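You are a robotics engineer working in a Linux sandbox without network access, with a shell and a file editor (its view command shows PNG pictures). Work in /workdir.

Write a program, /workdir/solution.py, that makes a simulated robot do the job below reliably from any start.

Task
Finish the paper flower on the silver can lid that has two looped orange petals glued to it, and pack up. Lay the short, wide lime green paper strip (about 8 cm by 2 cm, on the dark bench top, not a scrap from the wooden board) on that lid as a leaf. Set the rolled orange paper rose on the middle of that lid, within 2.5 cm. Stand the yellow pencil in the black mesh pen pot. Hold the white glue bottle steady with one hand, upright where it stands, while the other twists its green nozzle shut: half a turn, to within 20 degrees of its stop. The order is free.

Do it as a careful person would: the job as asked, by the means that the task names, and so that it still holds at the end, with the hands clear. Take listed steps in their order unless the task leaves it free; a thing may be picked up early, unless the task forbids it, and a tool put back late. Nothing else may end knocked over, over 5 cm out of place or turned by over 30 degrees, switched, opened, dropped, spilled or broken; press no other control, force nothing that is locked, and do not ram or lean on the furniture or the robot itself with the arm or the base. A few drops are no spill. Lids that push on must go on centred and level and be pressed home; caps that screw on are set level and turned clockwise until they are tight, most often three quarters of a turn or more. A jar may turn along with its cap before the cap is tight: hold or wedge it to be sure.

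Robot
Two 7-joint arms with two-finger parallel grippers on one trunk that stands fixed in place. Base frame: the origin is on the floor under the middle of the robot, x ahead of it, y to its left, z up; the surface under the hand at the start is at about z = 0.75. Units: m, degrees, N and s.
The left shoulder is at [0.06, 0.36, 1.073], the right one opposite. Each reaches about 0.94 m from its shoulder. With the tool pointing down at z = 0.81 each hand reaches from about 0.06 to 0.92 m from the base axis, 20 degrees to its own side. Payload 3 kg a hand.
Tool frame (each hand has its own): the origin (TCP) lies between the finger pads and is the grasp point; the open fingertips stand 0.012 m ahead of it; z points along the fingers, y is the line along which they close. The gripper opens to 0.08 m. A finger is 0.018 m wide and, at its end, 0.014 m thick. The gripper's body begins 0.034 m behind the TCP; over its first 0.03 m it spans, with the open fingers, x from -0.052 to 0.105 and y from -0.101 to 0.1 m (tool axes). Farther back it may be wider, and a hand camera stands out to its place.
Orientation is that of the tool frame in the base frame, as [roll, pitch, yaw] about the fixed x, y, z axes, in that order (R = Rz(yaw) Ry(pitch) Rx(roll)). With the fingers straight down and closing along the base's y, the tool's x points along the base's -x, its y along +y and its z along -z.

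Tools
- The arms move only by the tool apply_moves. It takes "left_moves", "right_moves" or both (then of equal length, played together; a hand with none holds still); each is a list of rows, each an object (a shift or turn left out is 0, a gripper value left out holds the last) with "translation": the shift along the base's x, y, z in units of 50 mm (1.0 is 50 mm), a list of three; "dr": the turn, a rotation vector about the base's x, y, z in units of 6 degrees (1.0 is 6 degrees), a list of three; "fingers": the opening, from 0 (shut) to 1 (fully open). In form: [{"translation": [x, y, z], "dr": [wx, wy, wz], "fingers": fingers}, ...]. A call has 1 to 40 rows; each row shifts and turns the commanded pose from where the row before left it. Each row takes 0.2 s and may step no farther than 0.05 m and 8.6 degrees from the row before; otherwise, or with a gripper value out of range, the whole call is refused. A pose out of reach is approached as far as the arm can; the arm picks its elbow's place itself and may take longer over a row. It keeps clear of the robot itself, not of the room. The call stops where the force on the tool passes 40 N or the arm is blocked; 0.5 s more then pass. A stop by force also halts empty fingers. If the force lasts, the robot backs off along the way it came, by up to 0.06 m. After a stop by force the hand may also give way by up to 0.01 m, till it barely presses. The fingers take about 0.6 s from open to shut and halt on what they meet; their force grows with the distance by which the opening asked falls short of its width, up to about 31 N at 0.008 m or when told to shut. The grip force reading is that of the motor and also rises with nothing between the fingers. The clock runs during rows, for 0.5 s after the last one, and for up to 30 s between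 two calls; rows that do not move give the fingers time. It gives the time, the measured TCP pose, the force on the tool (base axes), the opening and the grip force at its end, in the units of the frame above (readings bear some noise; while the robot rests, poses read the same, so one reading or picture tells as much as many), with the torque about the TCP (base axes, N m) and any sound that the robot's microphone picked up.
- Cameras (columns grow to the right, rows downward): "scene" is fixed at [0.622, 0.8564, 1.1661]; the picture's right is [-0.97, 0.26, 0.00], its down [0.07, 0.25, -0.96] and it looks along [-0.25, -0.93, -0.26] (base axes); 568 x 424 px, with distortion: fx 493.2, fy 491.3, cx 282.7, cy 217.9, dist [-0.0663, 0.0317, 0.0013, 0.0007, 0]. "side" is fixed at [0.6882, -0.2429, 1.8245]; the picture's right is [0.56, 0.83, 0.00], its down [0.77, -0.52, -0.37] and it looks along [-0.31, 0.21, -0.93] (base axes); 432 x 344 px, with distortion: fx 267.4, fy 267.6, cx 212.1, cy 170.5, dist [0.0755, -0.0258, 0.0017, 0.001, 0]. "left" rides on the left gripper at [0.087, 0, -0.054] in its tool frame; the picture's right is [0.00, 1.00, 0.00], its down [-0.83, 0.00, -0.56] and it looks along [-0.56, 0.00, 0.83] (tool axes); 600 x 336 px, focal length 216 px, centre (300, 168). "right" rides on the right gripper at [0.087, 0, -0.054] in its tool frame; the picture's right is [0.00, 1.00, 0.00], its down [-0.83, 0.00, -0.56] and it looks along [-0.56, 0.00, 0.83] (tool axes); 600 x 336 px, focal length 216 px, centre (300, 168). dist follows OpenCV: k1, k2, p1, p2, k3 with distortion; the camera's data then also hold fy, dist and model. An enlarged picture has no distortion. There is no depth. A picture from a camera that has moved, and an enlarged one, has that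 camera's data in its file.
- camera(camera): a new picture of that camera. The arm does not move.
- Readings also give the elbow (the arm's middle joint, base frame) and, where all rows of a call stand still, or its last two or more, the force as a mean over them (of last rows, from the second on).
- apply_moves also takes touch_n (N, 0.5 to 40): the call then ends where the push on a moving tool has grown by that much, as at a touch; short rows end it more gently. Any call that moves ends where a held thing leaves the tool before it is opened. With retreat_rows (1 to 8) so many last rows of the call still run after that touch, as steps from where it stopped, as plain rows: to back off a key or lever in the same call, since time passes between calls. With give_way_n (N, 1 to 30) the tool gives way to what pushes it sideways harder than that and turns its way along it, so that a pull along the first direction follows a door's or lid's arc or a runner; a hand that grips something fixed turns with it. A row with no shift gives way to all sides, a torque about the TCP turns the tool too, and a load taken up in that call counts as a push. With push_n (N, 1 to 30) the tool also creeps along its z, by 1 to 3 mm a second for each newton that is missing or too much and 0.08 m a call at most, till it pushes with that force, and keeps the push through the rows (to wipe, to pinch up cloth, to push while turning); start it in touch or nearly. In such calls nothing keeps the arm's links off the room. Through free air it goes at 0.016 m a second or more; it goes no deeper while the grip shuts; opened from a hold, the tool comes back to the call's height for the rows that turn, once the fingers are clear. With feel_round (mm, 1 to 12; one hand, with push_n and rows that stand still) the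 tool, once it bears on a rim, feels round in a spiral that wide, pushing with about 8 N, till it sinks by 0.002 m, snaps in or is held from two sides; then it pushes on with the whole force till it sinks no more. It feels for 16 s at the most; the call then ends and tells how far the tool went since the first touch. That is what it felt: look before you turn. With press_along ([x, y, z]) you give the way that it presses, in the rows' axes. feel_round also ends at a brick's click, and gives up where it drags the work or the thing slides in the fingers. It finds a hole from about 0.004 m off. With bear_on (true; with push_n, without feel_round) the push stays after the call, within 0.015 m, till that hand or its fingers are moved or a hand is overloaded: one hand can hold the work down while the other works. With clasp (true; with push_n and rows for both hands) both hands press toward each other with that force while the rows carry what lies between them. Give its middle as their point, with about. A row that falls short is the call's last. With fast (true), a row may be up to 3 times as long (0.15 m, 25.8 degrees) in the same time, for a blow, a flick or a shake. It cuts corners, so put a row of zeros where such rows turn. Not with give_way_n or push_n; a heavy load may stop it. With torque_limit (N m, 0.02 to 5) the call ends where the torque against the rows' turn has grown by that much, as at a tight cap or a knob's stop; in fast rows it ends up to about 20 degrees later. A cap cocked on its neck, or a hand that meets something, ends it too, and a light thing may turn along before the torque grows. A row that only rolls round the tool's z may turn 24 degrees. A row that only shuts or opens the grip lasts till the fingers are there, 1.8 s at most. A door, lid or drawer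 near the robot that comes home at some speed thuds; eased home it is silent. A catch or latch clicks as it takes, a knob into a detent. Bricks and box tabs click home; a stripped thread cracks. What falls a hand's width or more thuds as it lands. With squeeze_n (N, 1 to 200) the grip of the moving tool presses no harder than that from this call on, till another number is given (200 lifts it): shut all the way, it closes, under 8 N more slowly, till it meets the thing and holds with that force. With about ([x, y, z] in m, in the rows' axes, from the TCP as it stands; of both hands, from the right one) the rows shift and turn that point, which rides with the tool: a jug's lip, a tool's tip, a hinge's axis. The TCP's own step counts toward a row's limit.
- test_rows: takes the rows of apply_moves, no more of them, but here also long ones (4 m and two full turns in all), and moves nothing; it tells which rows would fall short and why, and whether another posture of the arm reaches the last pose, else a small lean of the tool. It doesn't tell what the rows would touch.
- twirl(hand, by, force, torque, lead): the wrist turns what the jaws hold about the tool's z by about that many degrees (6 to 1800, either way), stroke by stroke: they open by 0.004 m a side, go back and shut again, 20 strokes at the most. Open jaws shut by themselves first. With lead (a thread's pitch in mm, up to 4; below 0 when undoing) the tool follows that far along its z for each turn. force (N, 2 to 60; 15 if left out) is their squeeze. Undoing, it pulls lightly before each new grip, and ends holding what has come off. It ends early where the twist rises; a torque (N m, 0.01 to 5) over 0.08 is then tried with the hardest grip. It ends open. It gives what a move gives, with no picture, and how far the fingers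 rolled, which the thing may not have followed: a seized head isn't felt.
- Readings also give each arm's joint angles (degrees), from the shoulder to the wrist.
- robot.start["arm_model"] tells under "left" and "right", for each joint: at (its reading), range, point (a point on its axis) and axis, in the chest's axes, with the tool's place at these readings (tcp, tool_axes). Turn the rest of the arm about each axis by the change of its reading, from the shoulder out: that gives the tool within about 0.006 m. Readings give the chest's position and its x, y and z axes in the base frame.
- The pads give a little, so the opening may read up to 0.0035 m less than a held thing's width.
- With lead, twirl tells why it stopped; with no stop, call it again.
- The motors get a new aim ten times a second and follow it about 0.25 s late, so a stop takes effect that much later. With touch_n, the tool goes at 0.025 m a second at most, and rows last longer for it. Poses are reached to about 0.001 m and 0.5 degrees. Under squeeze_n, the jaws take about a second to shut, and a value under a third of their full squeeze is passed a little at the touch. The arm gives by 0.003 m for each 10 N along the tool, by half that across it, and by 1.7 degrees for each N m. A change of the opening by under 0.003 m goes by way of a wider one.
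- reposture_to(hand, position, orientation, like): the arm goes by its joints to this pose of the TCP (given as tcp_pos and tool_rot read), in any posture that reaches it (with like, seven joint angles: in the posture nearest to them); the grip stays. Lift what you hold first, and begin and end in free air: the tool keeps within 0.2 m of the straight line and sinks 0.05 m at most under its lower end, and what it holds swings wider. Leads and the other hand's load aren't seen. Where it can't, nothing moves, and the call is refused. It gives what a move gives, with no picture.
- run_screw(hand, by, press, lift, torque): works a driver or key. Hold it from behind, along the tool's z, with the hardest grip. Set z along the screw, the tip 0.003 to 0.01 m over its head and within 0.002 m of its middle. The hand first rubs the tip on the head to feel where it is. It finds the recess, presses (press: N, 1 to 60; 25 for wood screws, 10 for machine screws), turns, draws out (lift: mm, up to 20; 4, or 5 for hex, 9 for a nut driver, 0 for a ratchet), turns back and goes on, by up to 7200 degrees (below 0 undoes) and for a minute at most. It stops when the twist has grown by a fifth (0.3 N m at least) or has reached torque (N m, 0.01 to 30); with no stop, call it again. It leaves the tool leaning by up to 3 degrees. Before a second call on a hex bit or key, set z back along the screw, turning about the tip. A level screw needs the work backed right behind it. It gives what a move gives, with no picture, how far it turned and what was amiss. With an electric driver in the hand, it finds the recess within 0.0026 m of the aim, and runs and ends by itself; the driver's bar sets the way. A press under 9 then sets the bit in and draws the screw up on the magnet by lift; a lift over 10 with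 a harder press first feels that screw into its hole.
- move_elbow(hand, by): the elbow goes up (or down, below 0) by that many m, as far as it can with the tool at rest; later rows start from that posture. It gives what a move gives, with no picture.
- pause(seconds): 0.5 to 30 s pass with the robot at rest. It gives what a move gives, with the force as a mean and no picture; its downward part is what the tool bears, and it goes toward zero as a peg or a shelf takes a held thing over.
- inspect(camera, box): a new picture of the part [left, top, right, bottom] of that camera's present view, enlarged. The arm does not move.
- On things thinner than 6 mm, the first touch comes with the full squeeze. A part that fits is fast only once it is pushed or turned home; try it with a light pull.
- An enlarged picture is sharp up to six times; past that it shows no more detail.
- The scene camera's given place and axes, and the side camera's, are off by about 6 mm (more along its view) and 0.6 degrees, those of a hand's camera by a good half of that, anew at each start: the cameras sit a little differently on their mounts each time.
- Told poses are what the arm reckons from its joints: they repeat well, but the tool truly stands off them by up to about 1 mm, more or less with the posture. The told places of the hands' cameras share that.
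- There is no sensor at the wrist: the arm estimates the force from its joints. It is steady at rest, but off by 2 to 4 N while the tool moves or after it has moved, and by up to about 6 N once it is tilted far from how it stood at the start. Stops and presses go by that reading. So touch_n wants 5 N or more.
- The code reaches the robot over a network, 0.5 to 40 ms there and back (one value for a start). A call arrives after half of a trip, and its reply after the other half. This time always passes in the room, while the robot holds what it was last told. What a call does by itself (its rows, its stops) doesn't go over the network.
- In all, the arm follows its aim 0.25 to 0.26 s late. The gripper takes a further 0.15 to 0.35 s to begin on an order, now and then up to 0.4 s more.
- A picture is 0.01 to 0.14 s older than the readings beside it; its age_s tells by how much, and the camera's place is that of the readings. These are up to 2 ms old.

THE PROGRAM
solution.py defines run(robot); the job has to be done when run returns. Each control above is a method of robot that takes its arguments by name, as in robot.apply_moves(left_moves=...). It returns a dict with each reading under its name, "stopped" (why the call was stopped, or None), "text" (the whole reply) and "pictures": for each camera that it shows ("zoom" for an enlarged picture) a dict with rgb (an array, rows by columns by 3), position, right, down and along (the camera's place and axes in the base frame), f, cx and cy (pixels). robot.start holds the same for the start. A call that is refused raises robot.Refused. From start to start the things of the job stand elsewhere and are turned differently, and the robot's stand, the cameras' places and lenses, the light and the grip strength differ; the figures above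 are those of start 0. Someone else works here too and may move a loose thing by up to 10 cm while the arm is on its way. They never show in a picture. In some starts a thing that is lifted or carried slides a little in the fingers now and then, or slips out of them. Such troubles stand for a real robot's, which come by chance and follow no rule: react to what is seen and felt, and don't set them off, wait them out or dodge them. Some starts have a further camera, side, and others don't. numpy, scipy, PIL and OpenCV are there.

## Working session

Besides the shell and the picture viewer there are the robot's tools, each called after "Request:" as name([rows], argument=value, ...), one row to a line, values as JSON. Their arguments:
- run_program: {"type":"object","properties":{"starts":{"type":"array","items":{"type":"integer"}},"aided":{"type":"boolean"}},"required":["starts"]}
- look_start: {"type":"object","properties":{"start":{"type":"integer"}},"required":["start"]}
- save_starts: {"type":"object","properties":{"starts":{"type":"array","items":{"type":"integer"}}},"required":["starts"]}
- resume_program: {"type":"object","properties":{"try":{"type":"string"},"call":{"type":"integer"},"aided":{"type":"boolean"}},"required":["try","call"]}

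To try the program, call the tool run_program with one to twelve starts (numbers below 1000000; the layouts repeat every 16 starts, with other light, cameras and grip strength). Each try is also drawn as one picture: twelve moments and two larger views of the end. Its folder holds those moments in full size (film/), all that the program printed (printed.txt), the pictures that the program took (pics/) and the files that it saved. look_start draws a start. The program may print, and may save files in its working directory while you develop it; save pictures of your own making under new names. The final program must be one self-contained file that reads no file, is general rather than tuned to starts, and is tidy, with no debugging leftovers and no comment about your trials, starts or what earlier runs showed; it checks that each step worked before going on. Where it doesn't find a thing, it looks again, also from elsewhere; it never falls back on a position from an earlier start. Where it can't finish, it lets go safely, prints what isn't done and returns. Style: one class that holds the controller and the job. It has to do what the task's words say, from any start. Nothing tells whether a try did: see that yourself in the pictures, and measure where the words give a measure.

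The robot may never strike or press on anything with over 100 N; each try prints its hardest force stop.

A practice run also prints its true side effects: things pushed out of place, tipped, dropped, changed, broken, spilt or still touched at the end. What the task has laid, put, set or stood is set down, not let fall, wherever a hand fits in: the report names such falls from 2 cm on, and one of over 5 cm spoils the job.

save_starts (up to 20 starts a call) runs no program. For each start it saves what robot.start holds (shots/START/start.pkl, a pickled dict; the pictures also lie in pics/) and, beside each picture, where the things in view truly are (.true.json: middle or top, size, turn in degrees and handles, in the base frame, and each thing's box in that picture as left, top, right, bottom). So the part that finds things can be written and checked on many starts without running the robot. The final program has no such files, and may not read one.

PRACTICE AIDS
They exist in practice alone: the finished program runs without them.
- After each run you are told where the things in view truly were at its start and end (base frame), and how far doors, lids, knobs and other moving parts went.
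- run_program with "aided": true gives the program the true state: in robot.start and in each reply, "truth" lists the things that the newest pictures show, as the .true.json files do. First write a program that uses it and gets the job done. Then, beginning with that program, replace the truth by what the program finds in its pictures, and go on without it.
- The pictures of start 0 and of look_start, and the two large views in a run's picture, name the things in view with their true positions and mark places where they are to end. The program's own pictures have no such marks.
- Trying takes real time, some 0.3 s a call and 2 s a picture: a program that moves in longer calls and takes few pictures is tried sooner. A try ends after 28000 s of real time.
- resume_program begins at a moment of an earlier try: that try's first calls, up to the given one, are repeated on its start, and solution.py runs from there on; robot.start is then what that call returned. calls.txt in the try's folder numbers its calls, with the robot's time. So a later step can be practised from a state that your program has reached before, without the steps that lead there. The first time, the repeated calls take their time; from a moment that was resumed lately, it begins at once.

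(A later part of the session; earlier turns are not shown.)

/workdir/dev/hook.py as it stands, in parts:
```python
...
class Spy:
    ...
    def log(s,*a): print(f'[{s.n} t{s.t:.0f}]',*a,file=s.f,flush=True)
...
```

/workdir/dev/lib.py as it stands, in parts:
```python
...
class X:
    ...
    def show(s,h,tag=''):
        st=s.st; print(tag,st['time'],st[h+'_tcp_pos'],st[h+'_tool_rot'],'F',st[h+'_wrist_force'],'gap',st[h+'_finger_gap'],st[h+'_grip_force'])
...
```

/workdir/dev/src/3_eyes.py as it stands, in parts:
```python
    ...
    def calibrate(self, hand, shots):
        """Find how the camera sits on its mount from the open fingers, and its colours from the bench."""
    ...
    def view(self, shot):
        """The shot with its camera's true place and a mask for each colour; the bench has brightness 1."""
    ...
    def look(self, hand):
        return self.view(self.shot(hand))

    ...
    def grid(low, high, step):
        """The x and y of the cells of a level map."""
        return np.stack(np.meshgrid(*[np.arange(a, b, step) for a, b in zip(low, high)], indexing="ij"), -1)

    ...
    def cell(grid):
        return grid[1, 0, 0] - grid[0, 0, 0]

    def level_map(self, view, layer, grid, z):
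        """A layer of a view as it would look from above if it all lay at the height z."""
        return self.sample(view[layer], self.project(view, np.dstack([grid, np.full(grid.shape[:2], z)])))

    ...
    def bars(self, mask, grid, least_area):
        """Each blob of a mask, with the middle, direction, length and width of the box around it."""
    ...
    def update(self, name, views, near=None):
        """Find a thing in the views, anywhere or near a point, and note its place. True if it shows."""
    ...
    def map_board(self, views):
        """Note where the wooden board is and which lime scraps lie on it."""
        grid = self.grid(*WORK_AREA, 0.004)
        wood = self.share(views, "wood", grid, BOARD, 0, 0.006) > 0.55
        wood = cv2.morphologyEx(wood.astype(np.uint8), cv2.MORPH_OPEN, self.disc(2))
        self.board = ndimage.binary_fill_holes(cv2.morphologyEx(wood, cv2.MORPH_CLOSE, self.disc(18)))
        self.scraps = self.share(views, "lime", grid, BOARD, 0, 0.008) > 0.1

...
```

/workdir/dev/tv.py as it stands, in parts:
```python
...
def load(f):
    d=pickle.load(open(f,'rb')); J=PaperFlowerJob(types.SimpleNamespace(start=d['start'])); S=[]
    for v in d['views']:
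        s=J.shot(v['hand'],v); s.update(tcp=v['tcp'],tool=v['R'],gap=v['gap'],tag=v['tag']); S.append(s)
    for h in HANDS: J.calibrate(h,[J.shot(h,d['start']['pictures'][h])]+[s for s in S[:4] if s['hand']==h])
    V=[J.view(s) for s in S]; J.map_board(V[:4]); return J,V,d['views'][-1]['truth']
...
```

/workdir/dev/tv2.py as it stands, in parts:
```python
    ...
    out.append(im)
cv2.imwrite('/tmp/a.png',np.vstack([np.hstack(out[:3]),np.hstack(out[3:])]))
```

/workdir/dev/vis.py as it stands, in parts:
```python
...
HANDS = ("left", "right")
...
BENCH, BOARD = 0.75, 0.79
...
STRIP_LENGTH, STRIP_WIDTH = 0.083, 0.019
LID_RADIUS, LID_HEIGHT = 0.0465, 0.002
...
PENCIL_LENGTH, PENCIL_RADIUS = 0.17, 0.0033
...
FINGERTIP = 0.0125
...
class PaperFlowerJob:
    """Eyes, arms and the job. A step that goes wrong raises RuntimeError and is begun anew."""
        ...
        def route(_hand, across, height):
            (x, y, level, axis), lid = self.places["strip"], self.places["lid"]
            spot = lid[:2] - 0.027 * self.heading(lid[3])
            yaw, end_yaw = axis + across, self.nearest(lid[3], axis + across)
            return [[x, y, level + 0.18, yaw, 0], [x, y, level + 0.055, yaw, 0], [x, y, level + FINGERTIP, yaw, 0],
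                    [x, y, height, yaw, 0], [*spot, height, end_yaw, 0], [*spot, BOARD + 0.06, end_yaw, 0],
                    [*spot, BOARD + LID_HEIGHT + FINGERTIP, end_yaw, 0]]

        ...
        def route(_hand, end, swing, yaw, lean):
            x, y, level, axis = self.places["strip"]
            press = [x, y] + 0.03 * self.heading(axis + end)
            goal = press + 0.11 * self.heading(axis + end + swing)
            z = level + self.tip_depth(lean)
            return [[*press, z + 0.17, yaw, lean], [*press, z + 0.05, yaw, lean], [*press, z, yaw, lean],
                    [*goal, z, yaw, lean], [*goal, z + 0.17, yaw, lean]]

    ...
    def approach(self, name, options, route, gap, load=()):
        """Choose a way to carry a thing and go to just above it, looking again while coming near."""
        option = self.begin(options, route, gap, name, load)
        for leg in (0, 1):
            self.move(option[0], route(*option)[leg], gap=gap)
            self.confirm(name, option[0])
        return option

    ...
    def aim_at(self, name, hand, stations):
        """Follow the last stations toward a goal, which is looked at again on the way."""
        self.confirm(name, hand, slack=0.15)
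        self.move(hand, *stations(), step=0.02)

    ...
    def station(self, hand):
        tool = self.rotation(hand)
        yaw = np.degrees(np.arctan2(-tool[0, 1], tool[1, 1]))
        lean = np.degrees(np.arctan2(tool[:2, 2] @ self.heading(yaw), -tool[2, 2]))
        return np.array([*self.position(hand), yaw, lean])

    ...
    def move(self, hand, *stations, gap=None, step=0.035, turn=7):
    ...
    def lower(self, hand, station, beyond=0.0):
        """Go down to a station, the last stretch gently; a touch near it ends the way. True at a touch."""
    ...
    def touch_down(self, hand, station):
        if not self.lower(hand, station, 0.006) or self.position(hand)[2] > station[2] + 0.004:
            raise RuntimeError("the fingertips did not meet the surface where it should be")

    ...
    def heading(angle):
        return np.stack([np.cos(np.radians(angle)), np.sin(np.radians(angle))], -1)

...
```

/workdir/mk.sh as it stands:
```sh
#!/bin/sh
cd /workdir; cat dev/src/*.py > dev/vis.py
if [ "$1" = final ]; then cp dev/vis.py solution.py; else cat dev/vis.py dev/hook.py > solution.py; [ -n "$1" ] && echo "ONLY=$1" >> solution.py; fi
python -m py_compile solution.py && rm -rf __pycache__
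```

View /workdir/runs/011_start5/film.png

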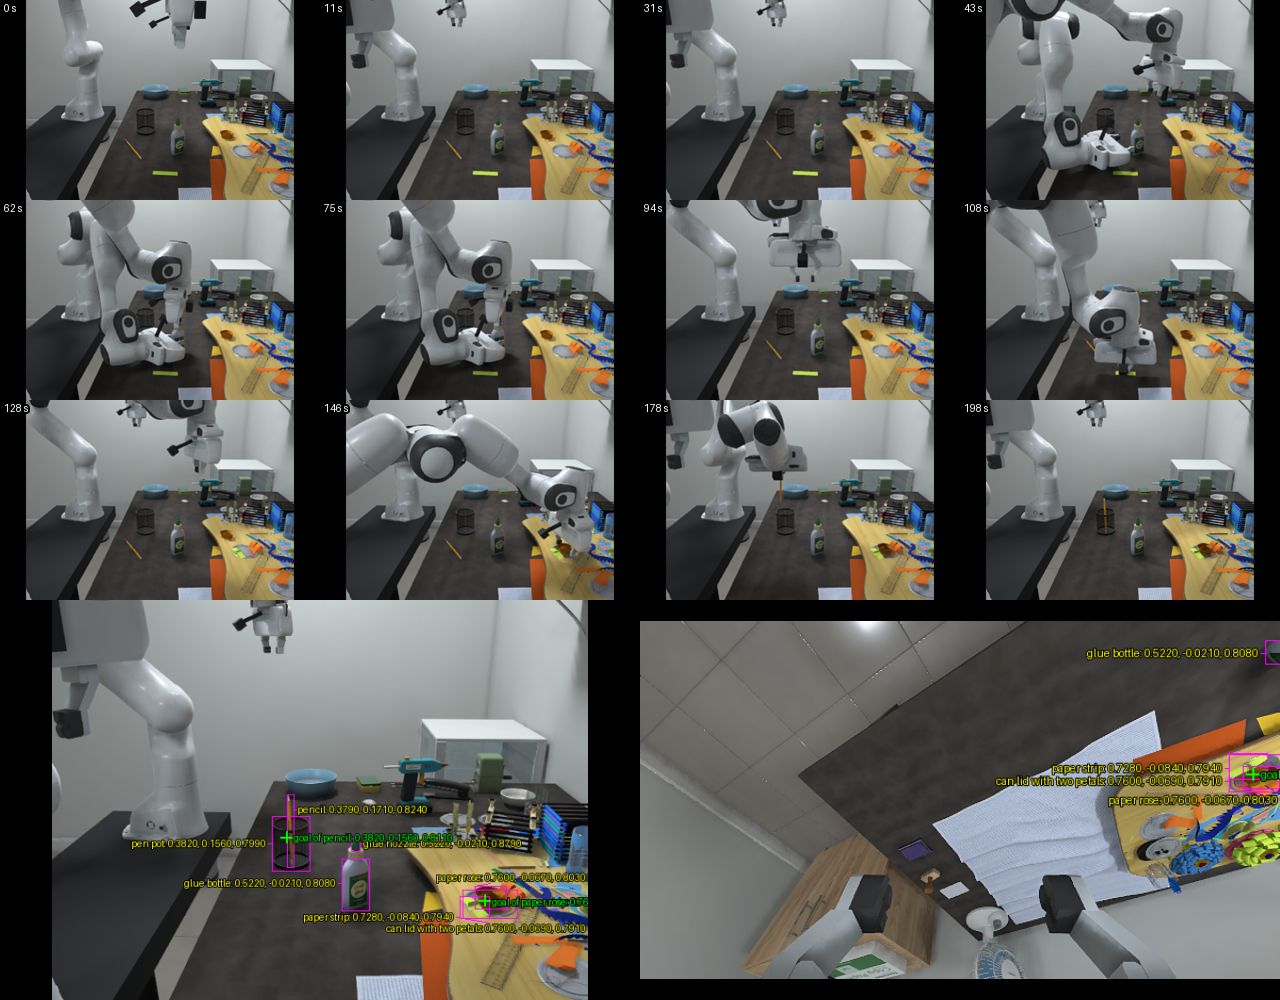

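```bash
cd /workdir && ls runs/011_start1/pics | grep png | sed -n 18,32p | tr '\n' ' '; ls runs/011_start5/pics | grep png | tail -12 | tr '\n' ' '; cat > dev/sh.py <<'E'
import sys,pickle,cv2,numpy as np
# usage: sh.py cols  run:n[:x0,y0,x1,y1] ...
ims=[];C={}
for a in sys.argv[2:]:
    r,n,*b=a.split(':')
    if r not in C: C[r]=pickle.load(open(f'runs/{r}/shots.pkl','rb'))['shots']
    s=[s for s in C[r] if s['n']==int(n)][0]; im=s['rgb'][...,::-1].copy()
    if b: x0,y0,x1,y1=map(int,b[0].split(',')); im=cv2.resize(im[y0:y1,x0:x1],(600,336),interpolation=cv2.INTER_CUBIC)
    cv2.putText(im,a,(3,12),0,.45,(0,255,255),1); ims.append(im)
c=int(sys.argv[1])
while len(ims)%c: ims.append(ims[0]*0)
cv2.imwrite('/tmp/a.png',np.vstack([np.hstack(ims[i:i+c]) for i in range(0,len(ims),c)]))
E
python dev/sh.py 3 011_start1:72 011_start1:99 011_start1:131 2>/dev/null || python dev/sh.py 3 011_start1:72 011_start1:97 011_start1:131 011_start5:79:200,70,400,182 011_start5:91 011_start5:98:200,70,400,182
```

```text
063_zoom.png 067_left.png 068_zoom.png 078_left.png 080_left.png 090_left.png 102_left.png 104_left.png 110_right.png 112_right.png 117_right.png 119_right.png 127_right.png 140_left.png 142_left.png 089_right.png 098_right.png 104_right.png 106_right.png 112_right.png 120_right.png 127_left.png 129_left.png 138_left.png 149_left.png 151_left.png 153_left.png 
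```

View /tmp/a.png

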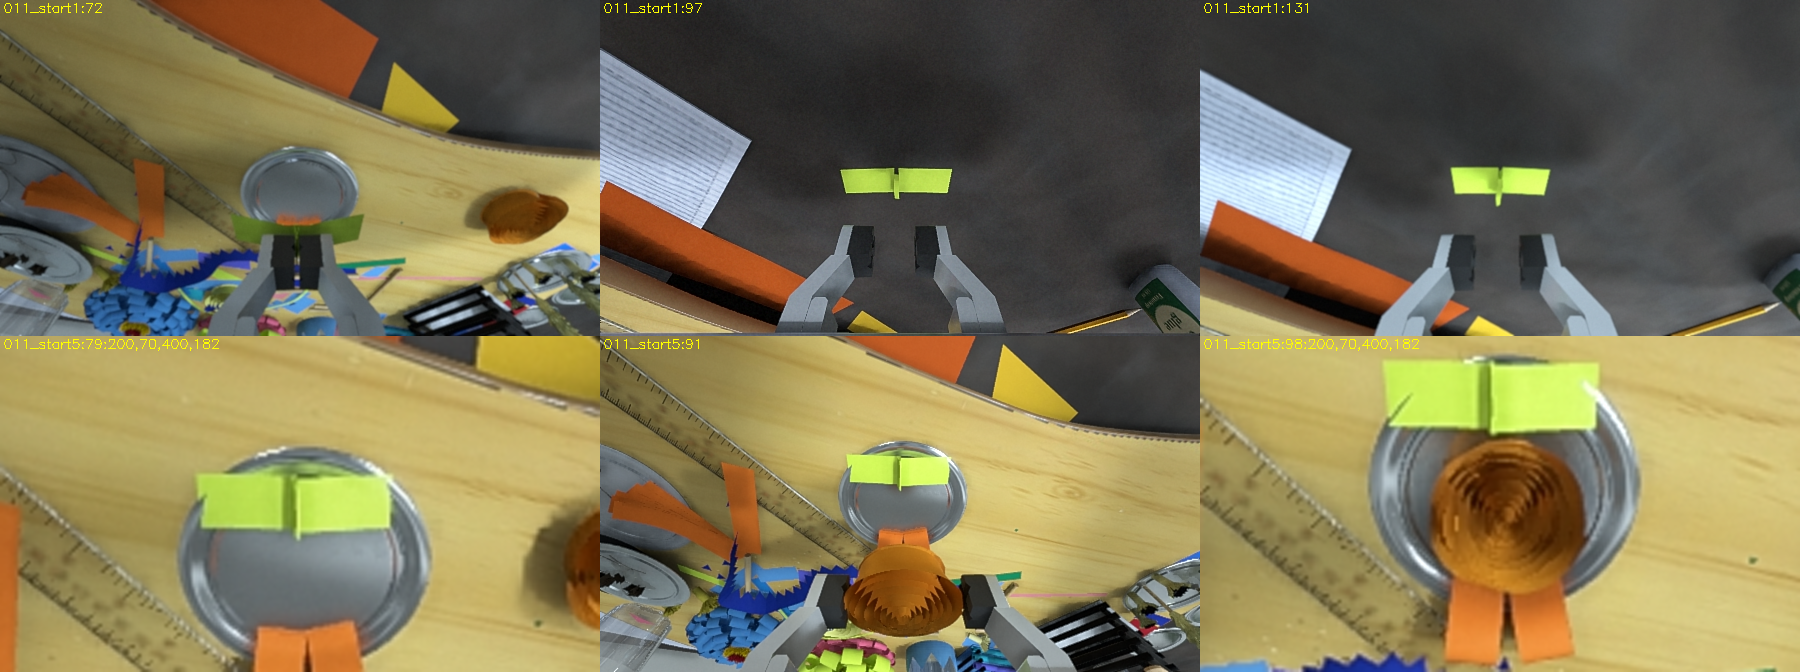

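```bash
cd /workdir && cat > dev/ld.py <<'E'
import sys,pickle,types
sys.path.insert(0,'dev'); from vis import *
np.set_printoptions(precision=3,suppress=True,linewidth=200)
def load(r):
    d=pickle.load(open(f'runs/{r}/shots.pkl','rb')); J=PaperFlowerJob(types.SimpleNamespace(start=d['start'])); S=d['shots']
    first=J.first_shots+S[:4]
    for h in HANDS: J.calibrate(h,[s for s in first if s['hand']==h])
    V=[J.view(s) for s in first]; J.map_board(V); J.V=V
    def at(n):
        s=[s for s in S if s['n']==n][0]; J.places={k:v.copy() for k,v in s['places'].items()}; return J.view(s)
    return J,at,S
E
cat > /tmp/t.py <<'E'
exec(open('dev/ld.py').read())
out=[]
for r,ns in(('011_start5',(104,106)),):
  J,at,S=load(r)
  for n in ns:
    v=at(n); t=v['truth']['pencil']; a=J.heading(t['yaw']); b=J.heading(t['yaw']+90)
    g=np.array(t['centre'][:2])+np.arange(-.012,.012,.00015)[:,None,None]*b+np.arange(-.1,.1,.00015)[:,None]*a
    im=J.level_map(v,'rgb',g,.7533).copy()
    for x in(-.085,0,.085): im[:40,int((x+.1)/.00015)]=(255,0,0)
    out.append(im)
cv2.imwrite('/tmp/a.png',np.vstack(out)[...,::-1])
E
python /tmp/t.py
```

```text
(no output)
```

View /tmp/a.png

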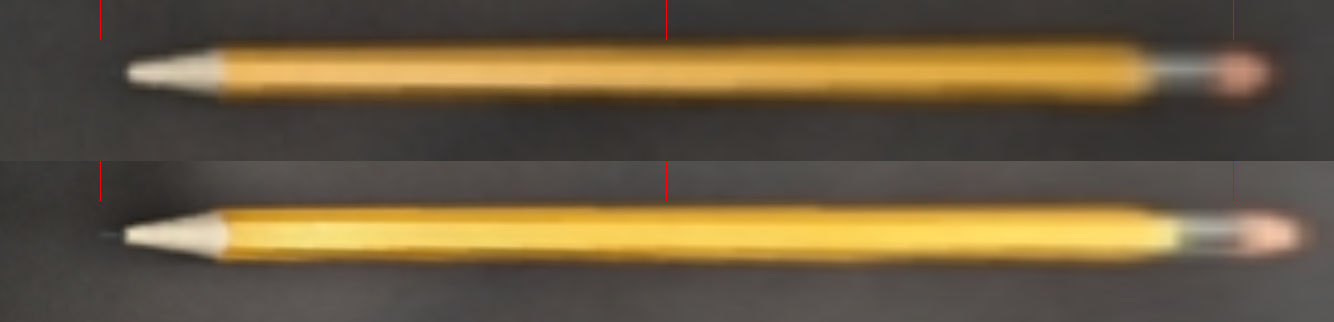

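```bash
cd /workdir && cat > dev/ed.py <<'E'
def ed(name,*pairs):
    p='/workdir/dev/src/'+{'h':'0_head','j':'1_job','a':'2_arms','e':'3_eyes'}[name]+'.py'; s=open(p).read()
    for a,b in zip(pairs[::2],pairs[1::2]):
        if isinstance(a,tuple):
            i=s.index(a[0]); j=s.index(a[1],i) if a[1] else len(s); s=s[:i]+b+s[j:]
        else:
            assert s.count(a)==1,(s.count(a),a); s=s.replace(a,b)
    open(p,'w').write(s)
E
python - <<'E'
import sys; sys.path.insert(0,'dev'); from ed import ed
ed('e',
('    def bars(','    @staticmethod\n    def lookup'),'''    def bars(self, mask, grid, least_area):
        """Each blob of a mask with its middle, direction, length and mean width."""
        step = self.cell(grid)
        count, labels, stats, _ = cv2.connectedComponentsWithStats(mask.astype(np.uint8))
        for label, area in enumerate(stats[:count, cv2.CC_STAT_AREA] * step ** 2):
            if label and area > least_area:
                blob = labels == label
                mean = grid[blob].mean(0)
                along = np.linalg.eigh(np.cov(grid[blob].T))[1][:, 1]
                first, last = np.percentile((grid[blob] - mean) @ along, [1, 99])
                length = last - first + step
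                yield blob, mean + along * (first + last) / 2, np.degrees(np.arctan2(*along[::-1])), length, area / length

''',
'score = 1 - abs(length - STRIP_LENGTH) / 0.1 - abs(width - STRIP_WIDTH) / 0.04','score = 1 - abs(length - expected) / 0.08 - abs(width - STRIP_WIDTH) / 0.04',
'''        step, best = self.cell(grid), (0.0, None)
        for view, level''','''        step, best = self.cell(grid), (0.0, None)
        expected = STRIP_LENGTH - (0.012 if self.strip_lifted else 0.0)
        for view, level''',
'(0.0, None), BENCH + PENCIL_RADIUS','(0.0, None), BENCH + 2 * PENCIL_RADIUS',
('            for blob, middle, _, length, width in self.bars(thin','                run = np.arange'),'''            for _, middle, angle, length, width in self.bars(thin, grid, 0.0003):
                if length < 0.09 or width > 0.013:
                    continue
                along, across = self.heading(angle), self.heading(angle + 90)
''',
'BENCH, np.degrees(np.arctan2(dy, dx))])','BENCH, angle])')
ed('j',
'''[x, y, height, yaw, 0], [*spot, height, end_yaw, 0], [*spot, BOARD + 0.06, end_yaw, 0],
                    [*spot, BOARD + LID_HEIGHT + FINGERTIP, end_yaw, 0]]''','''[x, y, height, yaw, 0], [*lid[:2], max(height, 0.91), end_yaw, 0],
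                    [*spot, BOARD + 0.06, end_yaw, 0], [*spot, BOARD + LID_HEIGHT + FINGERTIP, end_yaw, 0]]''',
'''        self.aim_at("lid", hand, lambda: route(*option)[4:6])
        self.touch_down(hand, route(*option)[6])''','''        self.aim_at("lid", hand)
        self.move(hand, *route(*option)[4:6], step=0.02)
        self.touch_down(hand, route(*option)[6])''',
'''[x, y, height, yaw, 0], [*spot, height, end_yaw, 0], [*spot, BOARD + 0.07, end_yaw, 0],
                    [*spot, BOARD + LID_HEIGHT + 0.0165, end_yaw, 0]]''','''[x, y, height, yaw, 0], [*spot, max(height, 0.91), end_yaw, 0],
                    [*spot, BOARD + 0.06, end_yaw, 0], [*spot, BOARD + LID_HEIGHT + 0.0165, end_yaw, 0]]''',
'''        self.aim_at("lid", hand, lambda: route(*option)[4:6])
        self.lower''','''        self.aim_at("lid", hand)
        self.move(hand, *route(*option)[4:6], step=0.02)
        self.lower''',
'lid[:2] + 0.001 *','lid[:2] + 0.008 *',
'''        self.aim_at("pot", hand, lambda: route(*option)[4:6])
        self.lower(hand, route(*option)[6])''','''        self.aim_at("pot", hand)
        self.move(hand, route(*option)[5], step=0.025)
        self.lower(hand, route(*option)[6], 0.008)''',
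('    def aim_at(','    def put_down'),'''    def aim_at(self, name, hand):
        """Correct the place of the goal of a carried thing, from higher up if it does not show."""
        for _ in range(2):
            if self.update(name, [self.look(hand)], self.places[name][:2]):
                return
            self.move(hand, self.station(hand) + [0, 0, 0.1, 0, 0], step=0.02)
        del self.places[name]
        raise RuntimeError(f"the {name} is not where it was")

''',
'''        option = self.approach("strip", product(HANDS, (90, -90), (0.87, 0.94)), route, 0.02)''','''        gap = 0.016 if self.strip_lifted else 0.02
        option = self.approach("strip", product(HANDS, (90, -90), (0.87, 0.94)), route, gap)''')
E
./mk.sh; cat > dev/rep.py <<'E'
import sys,glob,re
# short digest of the logs of one batch
for f in sorted(glob.glob(f'runs/{sys.argv[1]}_*/log.txt'),key=lambda f:int(re.findall(r'start(\d+)',f)[0])):
    L=open(f).read().split('\n'); print(f.split('/')[1],L[-2])
    for l in L:
        if re.search('SETBACK|STOP|REFUSED|SHORT|SOUND|False [0-9]',l): print('   ',l[:int(sys.argv[2]) if len(sys.argv)>2 else 190])
E
```

```text
(no output)
```

Request:
run_program(starts=[0,3,4,8,10,15], aided=true)

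```text
start 0: the program ran to its end; ended at 239 s after 158 calls; force stops 0; side effects: none; picture: runs/012_start0/film.png
truly, at the start (base frame, m): paper strip middle [0.48, -0.25, 0.75], its own corners [[0.439, -0.239, 0.75], [0.438, -0.259, 0.75], [0.521, -0.261, 0.75], [0.522, -0.242, 0.75]], 100% lying open; can lid with two petals middle [0.759, -0.169, 0.791], turned -90.0 degrees; paper rose middle [0.729, -0.002, 0.801], turned -21.0 degrees; pencil middle [0.371, -0.004, 0.753], turned -61.0 degrees; pen pot middle [0.463, 0.284, 0.799], turned 138.0 degrees; glue bottle middle [0.45, -0.311, 0.808], turned -116.0 degrees; glue nozzle middle [0.45, -0.311, 0.879], turned to 180.0 degrees (shut 0.0, open 180.0); glue bottle collar middle [0.45, -0.311, 0.861], turned -116.0 degrees
truly, at the end (base frame, m): paper strip middle [0.703, -0.186, 0.791], its own corners [[0.699, -0.222, 0.79], [0.719, -0.219, 0.79], [0.706, -0.15, 0.79], [0.687, -0.154, 0.79]], 95% lying open; can lid with two petals middle [0.76, -0.169, 0.791], turned -90.0 degrees; paper rose middle [0.764, -0.168, 0.803], turned -25.0 degrees; pencil middle [0.467, 0.294, 0.823], turned 84.0 degrees; pen pot middle [0.463, 0.281, 0.799], turned 138.0 degrees; glue bottle middle [0.45, -0.311, 0.808], turned -116.0 degrees; glue nozzle middle [0.45, -0.311, 0.879], turned to 0.0 degrees (shut 0.0, open 180.0); water bowl middle [0.39, 0.56, 0.778], turned -90.0 degrees; glue bottle collar middle [0.45, -0.311, 0.861], turned -116.0 degrees
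truly, parts that move: glue nozzle turns from 0 (shut) to 180 (open) degrees: 180 at the start, -0 to 180 on the way, 0 at the end; hot glue stick slides from 0 (shut) to 44 (open) mm: 0 at the start, 0 to 0 on the way, 0 at the end; glue gun switch slides from 0 (shut) to 12 (open) mm: 0 at the start, 0 to 0 on the way, 0 at the end; glue gun trigger slides from 0 (shut) to 10 (open) mm: -0 at the start, -0 to -0 on the way, -0 at the end
Could not yet lay the strip on the lid: the strip is not where it was
All done.

start 3: the program ran to its end; ended at 204 s after 170 calls; force stops 0; side effects: none; picture: runs/012_start3/film.png
truly, at the start (base frame, m): paper strip middle [0.43, -0.2, 0.75], its own corners [[0.389, -0.189, 0.75], [0.388, -0.208, 0.75], [0.471, -0.211, 0.75], [0.472, -0.192, 0.75]], 100% lying open; can lid with two petals middle [0.71, -0.119, 0.791], turned -90.0 degrees; paper rose middle [0.652, 0.076, 0.801], turned -97.0 degrees; pencil middle [0.46, -0.064, 0.753], turned 117.0 degrees; pen pot middle [0.255, 0.073, 0.799], turned -28.0 degrees; glue bottle middle [0.234, -0.074, 0.808], turned -73.0 degrees; glue nozzle middle [0.234, -0.074, 0.879], turned to 180.0 degrees (shut 0.0, open 180.0); tassel stand middle [0.722, 0.167, 0.838], turned -90.0 degrees; paper scrap middle [0.674, 0.2, 0.79], its own corners [[0.664, 0.207, 0.79], [0.669, 0.194, 0.79], [0.679, 0.186, 0.79], [0.683, 0.212, 0.79]], 100% lying open; paper scrap middle [0.692, 0.175, 0.79], its own corners [[0.684, 0.211, 0.79], [0.673, 0.141, 0.79], [0.698, 0.133, 0.79], [0.714, 0.217, 0.79]], 100% lying open; glue gun switch middle [0.62, 0.445, 0.907], slid to 0.0 (shut 0.0, open 0.012); paper basket middle [0.822, 0.148, 0.832], turned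 -110.0 degrees; hot glue stick middle [0.581, 0.438, 0.884], slid to 0.0 (shut 0.0, open 0.044); paper scrap middle [0.768, 0.206, 0.79], its own corners [[0.762, 0.226, 0.79], [0.76, 0.191, 0.79], [0.773, 0.18, 0.79], [0.777, 0.228, 0.79]], 100% lying open; long thin paper offcut middle [0.783, 0.023, 0.79], its own corners [[0.747, 0.115, 0.79], [0.814, -0.071, 0.79], [0.818, -0.07, 0.79], [0.751, 0.117, 0.79]], 100% lying open; paper scrap middle [0.813, 0.213, 0.79], its own corners [[0.78, 0.23, 0.79], [0.775, 0.183, 0.79], [0.85, 0.2, 0.79], [0.848, 0.238, 0.79]], 100% lying open
truly, at the end (base frame, m): paper strip middle [0.684, -0.13, 0.793], its own corners [[0.684, -0.093, 0.792], [0.665, -0.098, 0.792], [0.684, -0.167, 0.792], [0.703, -0.162, 0.792]], 97% lying open; can lid with two petals middle [0.71, -0.119, 0.791], turned -90.0 degrees; paper rose middle [0.716, -0.118, 0.804], turned -98.0 degrees; pencil middle [0.246, 0.076, 0.823], turned 148.0 degrees; pen pot middle [0.259, 0.07, 0.799], turned -28.0 degrees; glue bottle middle [0.234, -0.074, 0.808], turned -73.0 degrees; glue nozzle middle [0.234, -0.074, 0.879], turned to 180.0 degrees (shut 0.0, open 180.0); water bowl middle [0.34, 0.61, 0.778], turned -90.0 degrees; hot glue stick middle [0.581, 0.438, 0.884], slid to 0.0 (shut 0.0, open 0.044)
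truly, parts that move: glue nozzle turns from 0 (shut) to 180 (open) degrees: 180 at the start, 180 to 180 on the way, 180 at the end; glue gun switch slides from 0 (shut) to 12 (open) mm: 0 at the start, 0 to 0 on the way, 0 at the end; hot glue stick slides from 0 (shut) to 44 (open) mm: 0 at the start, 0 to 0 on the way, 0 at the end; glue gun trigger slides from 0 (shut) to 10 (open) mm: -0 at the start, -0 to -0 on the way, -0 at the end
Could not yet twist the glue nozzle shut: no hand has a clear way there
Could not yet twist the glue nozzle shut: no hand has a clear way there
Could not yet twist the glue nozzle shut: no hand has a clear way there
Could not yet twist the glue nozzle shut: no hand has a clear way there
Could not yet twist the glue nozzle shut: no hand has a clear way there
Could not yet twist the glue nozzle shut: no hand has a clear way there
Could not yet twist the glue nozzle shut: no hand has a clear way there
Could not yet twist the glue nozzle shut: no hand has a clear way there
Not done: twist the glue nozzle shut

start 4: the program ran to its end; ended at 220 s after 147 calls; force stops 0; side effects: none; picture: runs/012_start4/film.png
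truly, at the start (base frame, m): paper strip middle [0.429, -0.2, 0.75], its own corners [[0.387, -0.194, 0.75], [0.388, -0.213, 0.75], [0.471, -0.207, 0.75], [0.47, -0.188, 0.75]], 100% lying open; can lid with two petals middle [0.709, -0.119, 0.791], turned -90.0 degrees; paper rose middle [0.685, 0.063, 0.801], turned 128.0 degrees; pencil middle [0.294, -0.046, 0.753], turned -160.0 degrees; pen pot middle [0.459, 0.274, 0.799], turned -68.0 degrees; glue bottle middle [0.446, -0.226, 0.808], turned -118.0 degrees; glue nozzle middle [0.446, -0.226, 0.879], turned to 180.0 degrees (shut 0.0, open 180.0); glue bottle collar middle [0.446, -0.226, 0.861], turned -118.0 degrees; tassel stand middle [0.722, 0.167, 0.838], turned -90.0 degrees; paper scrap middle [0.674, 0.2, 0.79], its own corners [[0.664, 0.206, 0.79], [0.669, 0.194, 0.79], [0.679, 0.186, 0.79], [0.683, 0.212, 0.79]], 100% lying open; paper scrap middle [0.692, 0.175, 0.79], its own corners [[0.684, 0.211, 0.79], [0.673, 0.141, 0.79], [0.698, 0.133, 0.79], [0.714, 0.217, 0.79]], 100% lying open; glue gun switch middle [0.621, 0.445, 0.907], slid to 0.0 (shut 0.0, open 0.012); hot glue stick middle [0.581, 0.438, 0.884], slid to 0.0 (shut 0.0, open 0.044); paper basket middle [0.822, 0.148, 0.832], turned -110.0 degrees
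truly, at the end (base frame, m): paper strip middle [0.662, -0.135, 0.792], its own corners [[0.659, -0.172, 0.79], [0.678, -0.168, 0.79], [0.665, -0.098, 0.792], [0.646, -0.101, 0.79]], 97% lying open; can lid with two petals middle [0.71, -0.119, 0.791], turned -90.0 degrees; paper rose middle [0.713, -0.116, 0.804], turned 101.0 degrees; pencil middle [0.452, 0.288, 0.825], turned -69.0 degrees; pen pot middle [0.459, 0.274, 0.799], turned -68.0 degrees; glue bottle middle [0.425, -0.214, 0.808], turned -73.0 degrees; glue nozzle middle [0.425, -0.214, 0.879], turned to 0.0 degrees (shut 0.0, open 180.0); water bowl middle [0.34, 0.61, 0.778], turned -90.0 degrees; hot glue stick middle [0.581, 0.438, 0.884], slid to 0.0 (shut 0.0, open 0.044); glue gun switch middle [0.621, 0.445, 0.907], slid to 0.0 (shut 0.0, open 0.012)
truly, parts that move: glue nozzle turns from 0 (shut) to 180 (open) degrees: 180 at the start, 0 to 180 on the way, 0 at the end; glue gun switch slides from 0 (shut) to 12 (open) mm: 0 at the start, 0 to 0 on the way, 0 at the end; hot glue stick slides from 0 (shut) to 44 (open) mm: 0 at the start, 0 to 0 on the way, 0 at the end; glue gun trigger slides from 0 (shut) to 10 (open) mm: -0 at the start, -0 to -0 on the way, -0 at the end
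All done.

start 8: the program ran to its end; ended at 198 s after 129 calls; force stops 0; side effects: none; picture: runs/012_start8/film.png
truly, at the start (base frame, m): paper strip middle [0.43, -0.15, 0.75], its own corners [[0.389, -0.139, 0.75], [0.388, -0.158, 0.75], [0.471, -0.161, 0.75], [0.472, -0.142, 0.75]], 100% lying open; can lid with two petals middle [0.71, -0.069, 0.791], turned -90.0 degrees; paper rose middle [0.693, 0.087, 0.801], turned 75.0 degrees; pencil middle [0.336, 0.06, 0.753], turned 138.0 degrees; pen pot middle [0.428, 0.304, 0.799], turned 82.0 degrees; glue bottle middle [0.582, 0.056, 0.808], turned 43.0 degrees; glue nozzle middle [0.582, 0.056, 0.879], turned to 180.0 degrees (shut 0.0, open 180.0); glue gun switch middle [0.62, 0.495, 0.907], slid to 0.0 (shut 0.0, open 0.012); hot glue stick middle [0.581, 0.488, 0.884], slid to 0.0 (shut 0.0, open 0.044); glue bottle collar middle [0.582, 0.056, 0.861], turned 43.0 degrees; ruler middle [0.735, -0.154, 0.791], turned -121.0 degrees; paper strip middle [0.757, -0.179, 0.792], its own corners [[0.715, -0.171, 0.792], [0.715, -0.191, 0.792], [0.798, -0.188, 0.793], [0.798, -0.168, 0.792]], 100% lying open; paper petal middle [0.753, -0.066, 0.802], its own corners [[0.735, -0.06, 0.793], [0.738, -0.079, 0.792], [0.769, -0.073, 0.806], [0.766, -0.054, 0.806]], 99% lying open; paper petal middle [0.744, -0.044, 0.801], its own corners [[0.725, -0.044, 0.792], [0.734, -0.061, 0.793], [0.762, -0.044, 0.804], [0.753, -0.028, 0.804]], 100% lying open; paper strip middle [0.78, -0.214, 0.792], its own corners [[0.802, -0.177, 0.79], [0.744, -0.237, 0.794], [0.758, -0.25, 0.794], [0.816, -0.191, 0.79]], 100% lying open; paper strip middle [0.785, -0.22, 0.795], its own corners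 [[0.792, -0.178, 0.792], [0.761, -0.254, 0.803], [0.779, -0.261, 0.803], [0.81, -0.186, 0.792]], 100% lying open
truly, at the end (base frame, m): paper strip middle [0.68, -0.076, 0.793], its own corners [[0.68, -0.111, 0.792], [0.699, -0.106, 0.792], [0.677, -0.039, 0.792], [0.658, -0.045, 0.792]], 95% lying open; can lid with two petals middle [0.71, -0.069, 0.791], turned -90.0 degrees; paper rose middle [0.716, -0.067, 0.804], turned 33.0 degrees; pencil middle [0.422, 0.317, 0.825], turned -70.0 degrees; pen pot middle [0.428, 0.303, 0.799], turned 82.0 degrees; glue bottle middle [0.583, 0.055, 0.808], turned 39.0 degrees; glue nozzle middle [0.583, 0.055, 0.879], turned to 0.0 degrees (shut 0.0, open 180.0); hot glue stick middle [0.581, 0.488, 0.884], slid to 0.0 (shut 0.0, open 0.044); glue gun switch middle [0.62, 0.495, 0.907], slid to 0.0 (shut 0.0, open 0.012); water bowl middle [0.34, 0.66, 0.778], turned -90.0 degrees
truly, parts that move: glue nozzle turns from 0 (shut) to 180 (open) degrees: 180 at the start, -0 to 180 on the way, 0 at the end; glue gun switch slides from 0 (shut) to 12 (open) mm: 0 at the start, 0 to 0 on the way, 0 at the end; hot glue stick slides from 0 (shut) to 44 (open) mm: 0 at the start, 0 to 0 on the way, 0 at the end; glue gun trigger slides from 0 (shut) to 10 (open) mm: -0 at the start, -0 to -0 on the way, -0 at the end
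All done.

start 10: the program ran to its end; ended at 230 s after 156 calls; force stops 0; side effects: none; picture: runs/012_start10/film.png
truly, at the start (base frame, m): paper strip middle [0.43, -0.2, 0.75], its own corners [[0.389, -0.189, 0.75], [0.388, -0.208, 0.75], [0.471, -0.211, 0.75], [0.472, -0.192, 0.75]], 100% lying open; can lid with two petals middle [0.71, -0.119, 0.791], turned -90.0 degrees; paper rose middle [0.665, -0.022, 0.801], turned -175.0 degrees; pencil middle [0.462, 0.033, 0.753], turned 124.0 degrees; pen pot middle [0.275, 0.046, 0.799], turned -10.0 degrees; glue bottle middle [0.49, -0.171, 0.808], turned 56.0 degrees; glue nozzle middle [0.49, -0.171, 0.879], turned to 180.0 degrees (shut 0.0, open 180.0); glue bottle collar middle [0.49, -0.171, 0.861], turned 56.0 degrees; glue gun switch middle [0.62, 0.445, 0.907], slid to 0.0 (shut 0.0, open 0.012); hot glue stick middle [0.581, 0.438, 0.884], slid to 0.0 (shut 0.0, open 0.044); tassel stand middle [0.722, 0.167, 0.838], turned -90.0 degrees; paper scrap middle [0.674, 0.2, 0.79], its own corners [[0.664, 0.207, 0.79], [0.669, 0.194, 0.79], [0.679, 0.186, 0.79], [0.683, 0.212, 0.79]], 100% lying open; paper scrap middle [0.692, 0.175, 0.79], its own corners [[0.684, 0.211, 0.79], [0.673, 0.141, 0.79], [0.698, 0.133, 0.79], [0.714, 0.217, 0.79]], 100% lying open; glue gun middle [0.671, 0.454, 0.838], turned 10.0 degrees; paper scrap middle [0.768, 0.206, 0.79], its own corners [[0.762, 0.226, 0.79], [0.76, 0.191, 0.79], [0.773, 0.18, 0.79], [0.777, 0.228, 0.79]], 100% lying open; glue gun trigger middle [0.666, 0.453, 0.849], slid to -0.0 (shut 0.0, open 0.01)
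truly, at the end (base frame, m): paper strip middle [0.683, -0.128, 0.793], its own corners [[0.682, -0.165, 0.792], [0.701, -0.16, 0.792], [0.684, -0.091, 0.792], [0.665, -0.096, 0.792]], 96% lying open; can lid with two petals middle [0.71, -0.119, 0.791], turned -90.0 degrees; paper rose middle [0.715, -0.117, 0.804], turned -177.0 degrees; pencil middle [0.263, 0.038, 0.825], turned 33.0 degrees; pen pot middle [0.276, 0.047, 0.799], turned -10.0 degrees; glue bottle middle [0.489, -0.171, 0.808], turned 55.0 degrees; glue nozzle middle [0.489, -0.171, 0.879], turned to 0.0 degrees (shut 0.0, open 180.0); water bowl middle [0.34, 0.61, 0.778], turned -90.0 degrees; hot glue stick middle [0.581, 0.438, 0.884], slid to 0.0 (shut 0.0, open 0.044)
truly, parts that move: glue nozzle turns from 0 (shut) to 180 (open) degrees: 180 at the start, -0 to 180 on the way, 0 at the end; glue gun switch slides from 0 (shut) to 12 (open) mm: 0 at the start, 0 to 0 on the way, 0 at the end; hot glue stick slides from 0 (shut) to 44 (open) mm: 0 at the start, 0 to 0 on the way, 0 at the end; glue gun trigger slides from 0 (shut) to 10 (open) mm: -0 at the start, -0 to -0 on the way, -0 at the end
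Could not yet lay the strip on the lid: the strip is not where it was
All done.

start 15: the program ran to its end; ended at 195 s after 136 calls; force stops 0; side effects: none; picture: runs/012_start15/film.png
truly, at the start (base frame, m): paper strip middle [0.43, -0.2, 0.75], its own corners [[0.389, -0.189, 0.75], [0.388, -0.209, 0.75], [0.471, -0.211, 0.75], [0.472, -0.192, 0.75]], 100% lying open; can lid with two petals middle [0.709, -0.119, 0.791], turned -90.0 degrees; paper rose middle [0.697, 0.071, 0.801], turned -166.0 degrees; pencil middle [0.259, -0.052, 0.753], turned 139.0 degrees; pen pot middle [0.392, -0.069, 0.799], turned 90.0 degrees; glue bottle middle [0.45, 0.021, 0.808], turned 122.0 degrees; glue nozzle middle [0.45, 0.021, 0.879], turned to 180.0 degrees (shut 0.0, open 180.0); glue gun switch middle [0.621, 0.445, 0.907], slid to 0.0 (shut 0.0, open 0.012); hot glue stick middle [0.581, 0.438, 0.884], slid to 0.0 (shut 0.0, open 0.044); glue bottle collar middle [0.45, 0.021, 0.861], turned 122.0 degrees; tassel stand middle [0.722, 0.167, 0.838], turned -90.0 degrees; ruler middle [0.735, -0.204, 0.791], turned -121.0 degrees; paper scrap middle [0.674, 0.2, 0.79], its own corners [[0.664, 0.206, 0.79], [0.669, 0.194, 0.79], [0.679, 0.186, 0.79], [0.683, 0.212, 0.79]], 100% lying open; paper scrap middle [0.692, 0.175, 0.79], its own corners [[0.684, 0.211, 0.79], [0.673, 0.141, 0.79], [0.698, 0.133, 0.79], [0.714, 0.217, 0.79]], 100% lying open; paper sheet middle [0.62, -0.22, 0.751], its own corners [[0.59, -0.108, 0.75], [0.567, -0.329, 0.751], [0.654, -0.335, 0.751], [0.671, -0.109, 0.75]], 100% lying open; paper basket middle [0.822, 0.148, 0.832], turned -110.0 degrees
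truly, at the end (base frame, m): paper strip middle [0.682, -0.126, 0.793], its own corners [[0.678, -0.09, 0.792], [0.66, -0.097, 0.792], [0.685, -0.162, 0.792], [0.703, -0.155, 0.792]], 96% lying open; can lid with two petals middle [0.71, -0.119, 0.791], turned -90.0 degrees; paper rose middle [0.713, -0.116, 0.803], turned -170.0 degrees; pencil middle [0.392, -0.066, 0.823], turned 113.0 degrees; pen pot middle [0.396, -0.079, 0.799], turned 91.0 degrees; glue bottle middle [0.45, 0.021, 0.808], turned 122.0 degrees; glue nozzle middle [0.45, 0.021, 0.879], turned to 0.0 degrees (shut 0.0, open 180.0); water bowl middle [0.34, 0.61, 0.778], turned -90.0 degrees; hot glue stick middle [0.581, 0.438, 0.884], slid to 0.0 (shut 0.0, open 0.044)
truly, parts that move: glue nozzle turns from 0 (shut) to 180 (open) degrees: 180 at the start, -0 to 180 on the way, 0 at the end; glue gun switch slides from 0 (shut) to 12 (open) mm: 0 at the start, 0 to 0 on the way, 0 at the end; hot glue stick slides from 0 (shut) to 44 (open) mm: 0 at the start, 0 to 0 on the way, 0 at the end; glue gun trigger slides from 0 (shut) to 10 (open) mm: -0 at the start, -0 to -0 on the way, -0 at the end
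Could not yet set the rose on the lid: the rose has moved
All done.
```

```bash
cd /workdir && python dev/rep.py 012 230 | awk '!s[substr($0,15,60)]++' | head -40; for s in 0 4; do grep -A32 "== lay" runs/012_start$s/log.txt | grep -v "see lid" | cut -c1-150 | head -24; done; grep -A9 "== set" runs/012_start15/log.txt | cut -c1-150
```

```text
012_start0 [158 t239] end cpu 13
    [70 t108] see strip False 0.00 None 
    [70 t108] SETBACK RuntimeError: the strip is not where it was ['attempt', 'lay_strip', 'drag_strip_free', 'look_down_on', 'confirm']
012_start3 [170 t204] end cpu 16
    [22 t29] REFUSED reposture_to it found no way there; nothing moved
    [25 t32] SETBACK RuntimeError: no hand has a clear way there ['attempt', 'shut_glue', 'plan_glue', 'begin', 'begin']
    [95 t101] REFUSED reposture_to it found no way there; nothing moved
    [98 t103] SETBACK RuntimeError: no hand has a clear way there ['attempt', 'shut_glue', 'plan_glue', 'begin', 'begin']
012_start4 [147 t220] end cpu 13
012_start8 [129 t198] end cpu 10
012_start10 [156 t230] end cpu 13
    [70 t104] see strip False 0.53 [   0.358   -0.259    0.75  -168.375] err [17.8  1.8] lies_open 1.0
012_start15 [136 t195] end cpu 12
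    [86 t128] SETBACK RuntimeError: the rose has moved ['attempt', 'set_rose', 'approach', 'confirm']
[57 t84] == lay the strip on the lid
[59 t89] begin strip ('left', 0, 0, 270, 25) [ 27   4  28 120  20  38 -49] cost (3.6, 46)
[62 t95] lower True dz 0.8 gap 0.0 [-1.2, 0.1, 0.7]
[68 t107] begin None ('right', 0) [  5   0   7 115   3  79  11] cost (0.0, 38)
[70 t108] see strip False 0.00 None 
[70 t108] SETBACK RuntimeError: the strip is not where it was ['attempt', 'lay_strip', 'drag_strip_free', 'look_down_on', 'confirm']
[74 t115] begin None ('left',) [ 11  -2   4 111   9 104  15] cost (0.2, 2)
[81 t125] begin None ('right',) [  9  -3   5 111   9 104  14] cost (0.2, 2)
[85 t130] see strip True 0.87 [  0.357  -0.23    0.75  176.402] err [ 1.8 -0.1] lies_open 1.0
[87 t134] begin strip ('right', 90, 0.87) [-42 -71  50 151  46  90  74] cost (3.0, 6)
[89 t136] see strip True 0.89 [  0.355  -0.231   0.75  175.719] err [ 0.3 -1.3] lies_open 1.0
[91 t137] see strip True 0.94 [  0.356  -0.23    0.75  176.026] err [ 0.8 -0.1] lies_open 1.0
[93 t140] lower True dz 0.9 gap 0.0199 [0.8, 0.6, 0.1]
[95 t147] grip right 0.0016 5.4 [  0.356  -0.23    0.763 -94.1     0.   ] [0.4, 0.3, 3.9]
[101 t158] lower True dz 0.3 gap 0.0016 [1.2, 0.1, 2.3]
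[106 t162] see strip True 0.91 [  0.735  -0.178   0.79  106.08 ] err [ 1.1 -1.7] lies_open 0.95
[106 t162] == set the rose on the lid
[109 t170] begin rose ('right', 20, 0.87) [ 19  12  10 102  -2  66  10] cost (1.7, 50)
[111 t171] see rose True 0.99 [ 0.731 -0.004  0.79   0.   ] err [ 2. -2.] 
[113 t173] see rose True 0.98 [ 0.729 -0.004  0.79   0.   ] err [ 0. -2.] 
[115 t177] grip right 0.052 6.7 [ 0.73  -0.004  0.807 20.     0.2  ] [0.1, 2.0, 0.3]
[121 t185] lower False dz 0.2 gap 0.052 [0.0, -0.4, 2.1]
[125 t189] see rose True 0.78 [ 0.765 -0.17   0.79   0.   ] err [ 1. -2.] 
[125 t189] == stand the pencil in the pot
[57 t83] == lay the strip on the lid
[59 t87] begin strip ('left', 0, -40, 330, 25) [ 66   3  -6 120 -20  37  45] cost (3.5, 12)
[62 t93] lower True dz 1.2 gap 0.0 [-1.8, -1.2, -2.1]
[68 t107] begin None ('right', 0) [  3  -6  15 122   6  77  16] cost (0.0, 48)
[70 t109] see strip True 0.55 [   0.356   -0.136    0.75  -176.684] err [14.7  0.1] lies_open 1.0
[73 t112] begin None ('right', 30) [ 16 -11  18 126   4  78   2] cost (0.0, 45)
[75 t113] see strip True 0.83 [   0.341   -0.137    0.75  -176.762] err [ 0.2 -0.9] lies_open 1.0
[78 t118] begin strip ('right', 90, 0.87) [-32 -67  54 146  48  88  82] cost (2.2, 8)
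[80 t119] see strip True 0.87 [   0.34    -0.136    0.75  -175.875] err [-0.8 -0.5] lies_open 1.0
[82 t121] see strip True 0.92 [   0.34    -0.136    0.75  -175.525] err [-0.9 -0.2] lies_open 1.0
[84 t124] lower True dz 1.0 gap 0.02 [0.0, 1.3, 1.4]
[86 t130] grip right 0.0017 7.0 [  0.341  -0.135   0.763 -85.7     0.2  ] [-0.6, 0.9, 3.3]
[92 t142] lower True dz 0.2 gap 0.0017 [-1.1, 1.3, 1.2]
[97 t147] see strip True 0.94 [  0.686  -0.13    0.79  106.735] err [-0.4 -0.4] lies_open 0.98
[97 t147] == set the rose on the lid
[100 t154] begin rose ('right', 40, 0.87) [ 23  13  12 101  -3  67  -4] cost (1.4, 44)
[102 t156] see rose True 0.99 [0.686 0.063 0.79  0.   ] err [1. 0.] 
[104 t157] see rose True 0.95 [0.685 0.063 0.79  0.   ] err [0. 0.] 
[106 t162] grip right 0.0522 4.9 [ 0.685  0.062  0.807 40.402  0.3  ] [-0.6, 0.2, -0.8]
[112 t170] lower False dz 0.4 gap 0.0523 [-0.3, 0.1, 1.8]
[116 t174] see rose True 0.78 [ 0.713 -0.117  0.79   0.   ] err [ 0. -1.] tilt 2
[116 t174] == stand the pencil in the pot
[120 t182] begin pencil ('left', 0, 90) [  35   -9   14  127   14   67 -118] cost (1.3, 37)
[122 t184] see pencil True 0.99 [   0.29    -0.047    0.75  -159.977] err [-3.7 -1. ] 
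[79 t120] == set the rose on the lid
[82 t125] begin rose ('right', 40, 0.87) [ 23  12  12 102  -3  66  -4] cost (1.5, 50)
[84 t126] see rose True 0.98 [0.695 0.073 0.79  0.   ] err [-2.  2.] 
[86 t128] see rose True 0.97 [0.667 0.067 0.79  0.   ] err [0. 0.] 
[86 t128] SETBACK RuntimeError: the rose has moved ['attempt', 'set_rose', 'approach', 'confirm']
[89 t133] begin rose ('right', 20, 0.87) [ 11  13  26 101  -6  67  20] cost (1.4, 46)
[91 t134] see rose True 0.99 [0.666 0.068 0.79  0.   ] err [-1.  1.] 
[93 t136] see rose True 0.94 [0.666 0.067 0.79  0.   ] err [-1.  0.] 
[95 t141] grip right 0.053 5.7 [ 0.666  0.067  0.806 19.999  0.1  ] [1.7, 1.1, 1.5]
[98 t144] see lid True 0.89 [ 0.708 -0.118  0.79  18.587] err [-2.  1.] 
```

```bash
cd /workdir && cat > /tmp/t.py <<'E'
exec(open('dev/ld.py').read())
for r in('012_start0','012_start4','012_start3','012_start8','012_start10','012_start15'):
    S=pickle.load(open(f'runs/{r}/shots.pkl','rb'))['shots']; last=None; o=''
    for s in S:
        t=s['truth'].get('paper strip'); L=s['truth'].get('can lid with two petals')
        if t and L and t['centre'][2]>.78 and t['centre']!=last: last=t['centre']; o+=f" [{s['n']}] {np.round((np.array(t['centre'])-L['centre'])*1000).astype(int)}"
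    print(r,o)
E
python /tmp/t.py; python dev/sh.py 3 012_start0:106:200,70,400,182 012_start0:118:150,100,450,268 012_start0:125:200,50,400,162 012_start4:97:200,70,400,182 012_start4:116:200,50,400,162 012_start4:70
```

```text
012_start0  [98] [ -1  -1 103] [106] [-26  -7   2] [125] [-57 -17   0]
012_start4  [89] [  2  -1 102] [97] [-23 -11   2] [116] [-48 -16   1]
012_start3  [111] [ -3   1 103] [119] [-25 -10   2] [138] [-26 -11   2]
012_start8  [70] [ -6   1 101] [78] [-30  -7   2]
012_start10  [98] [ -2   2 134] [106] [-26  -8   2] [125] [-27  -9   2]
012_start15  [71] [ -3   1 102] [79] [-28  -6   2] [105] [-28  -7   2]
```

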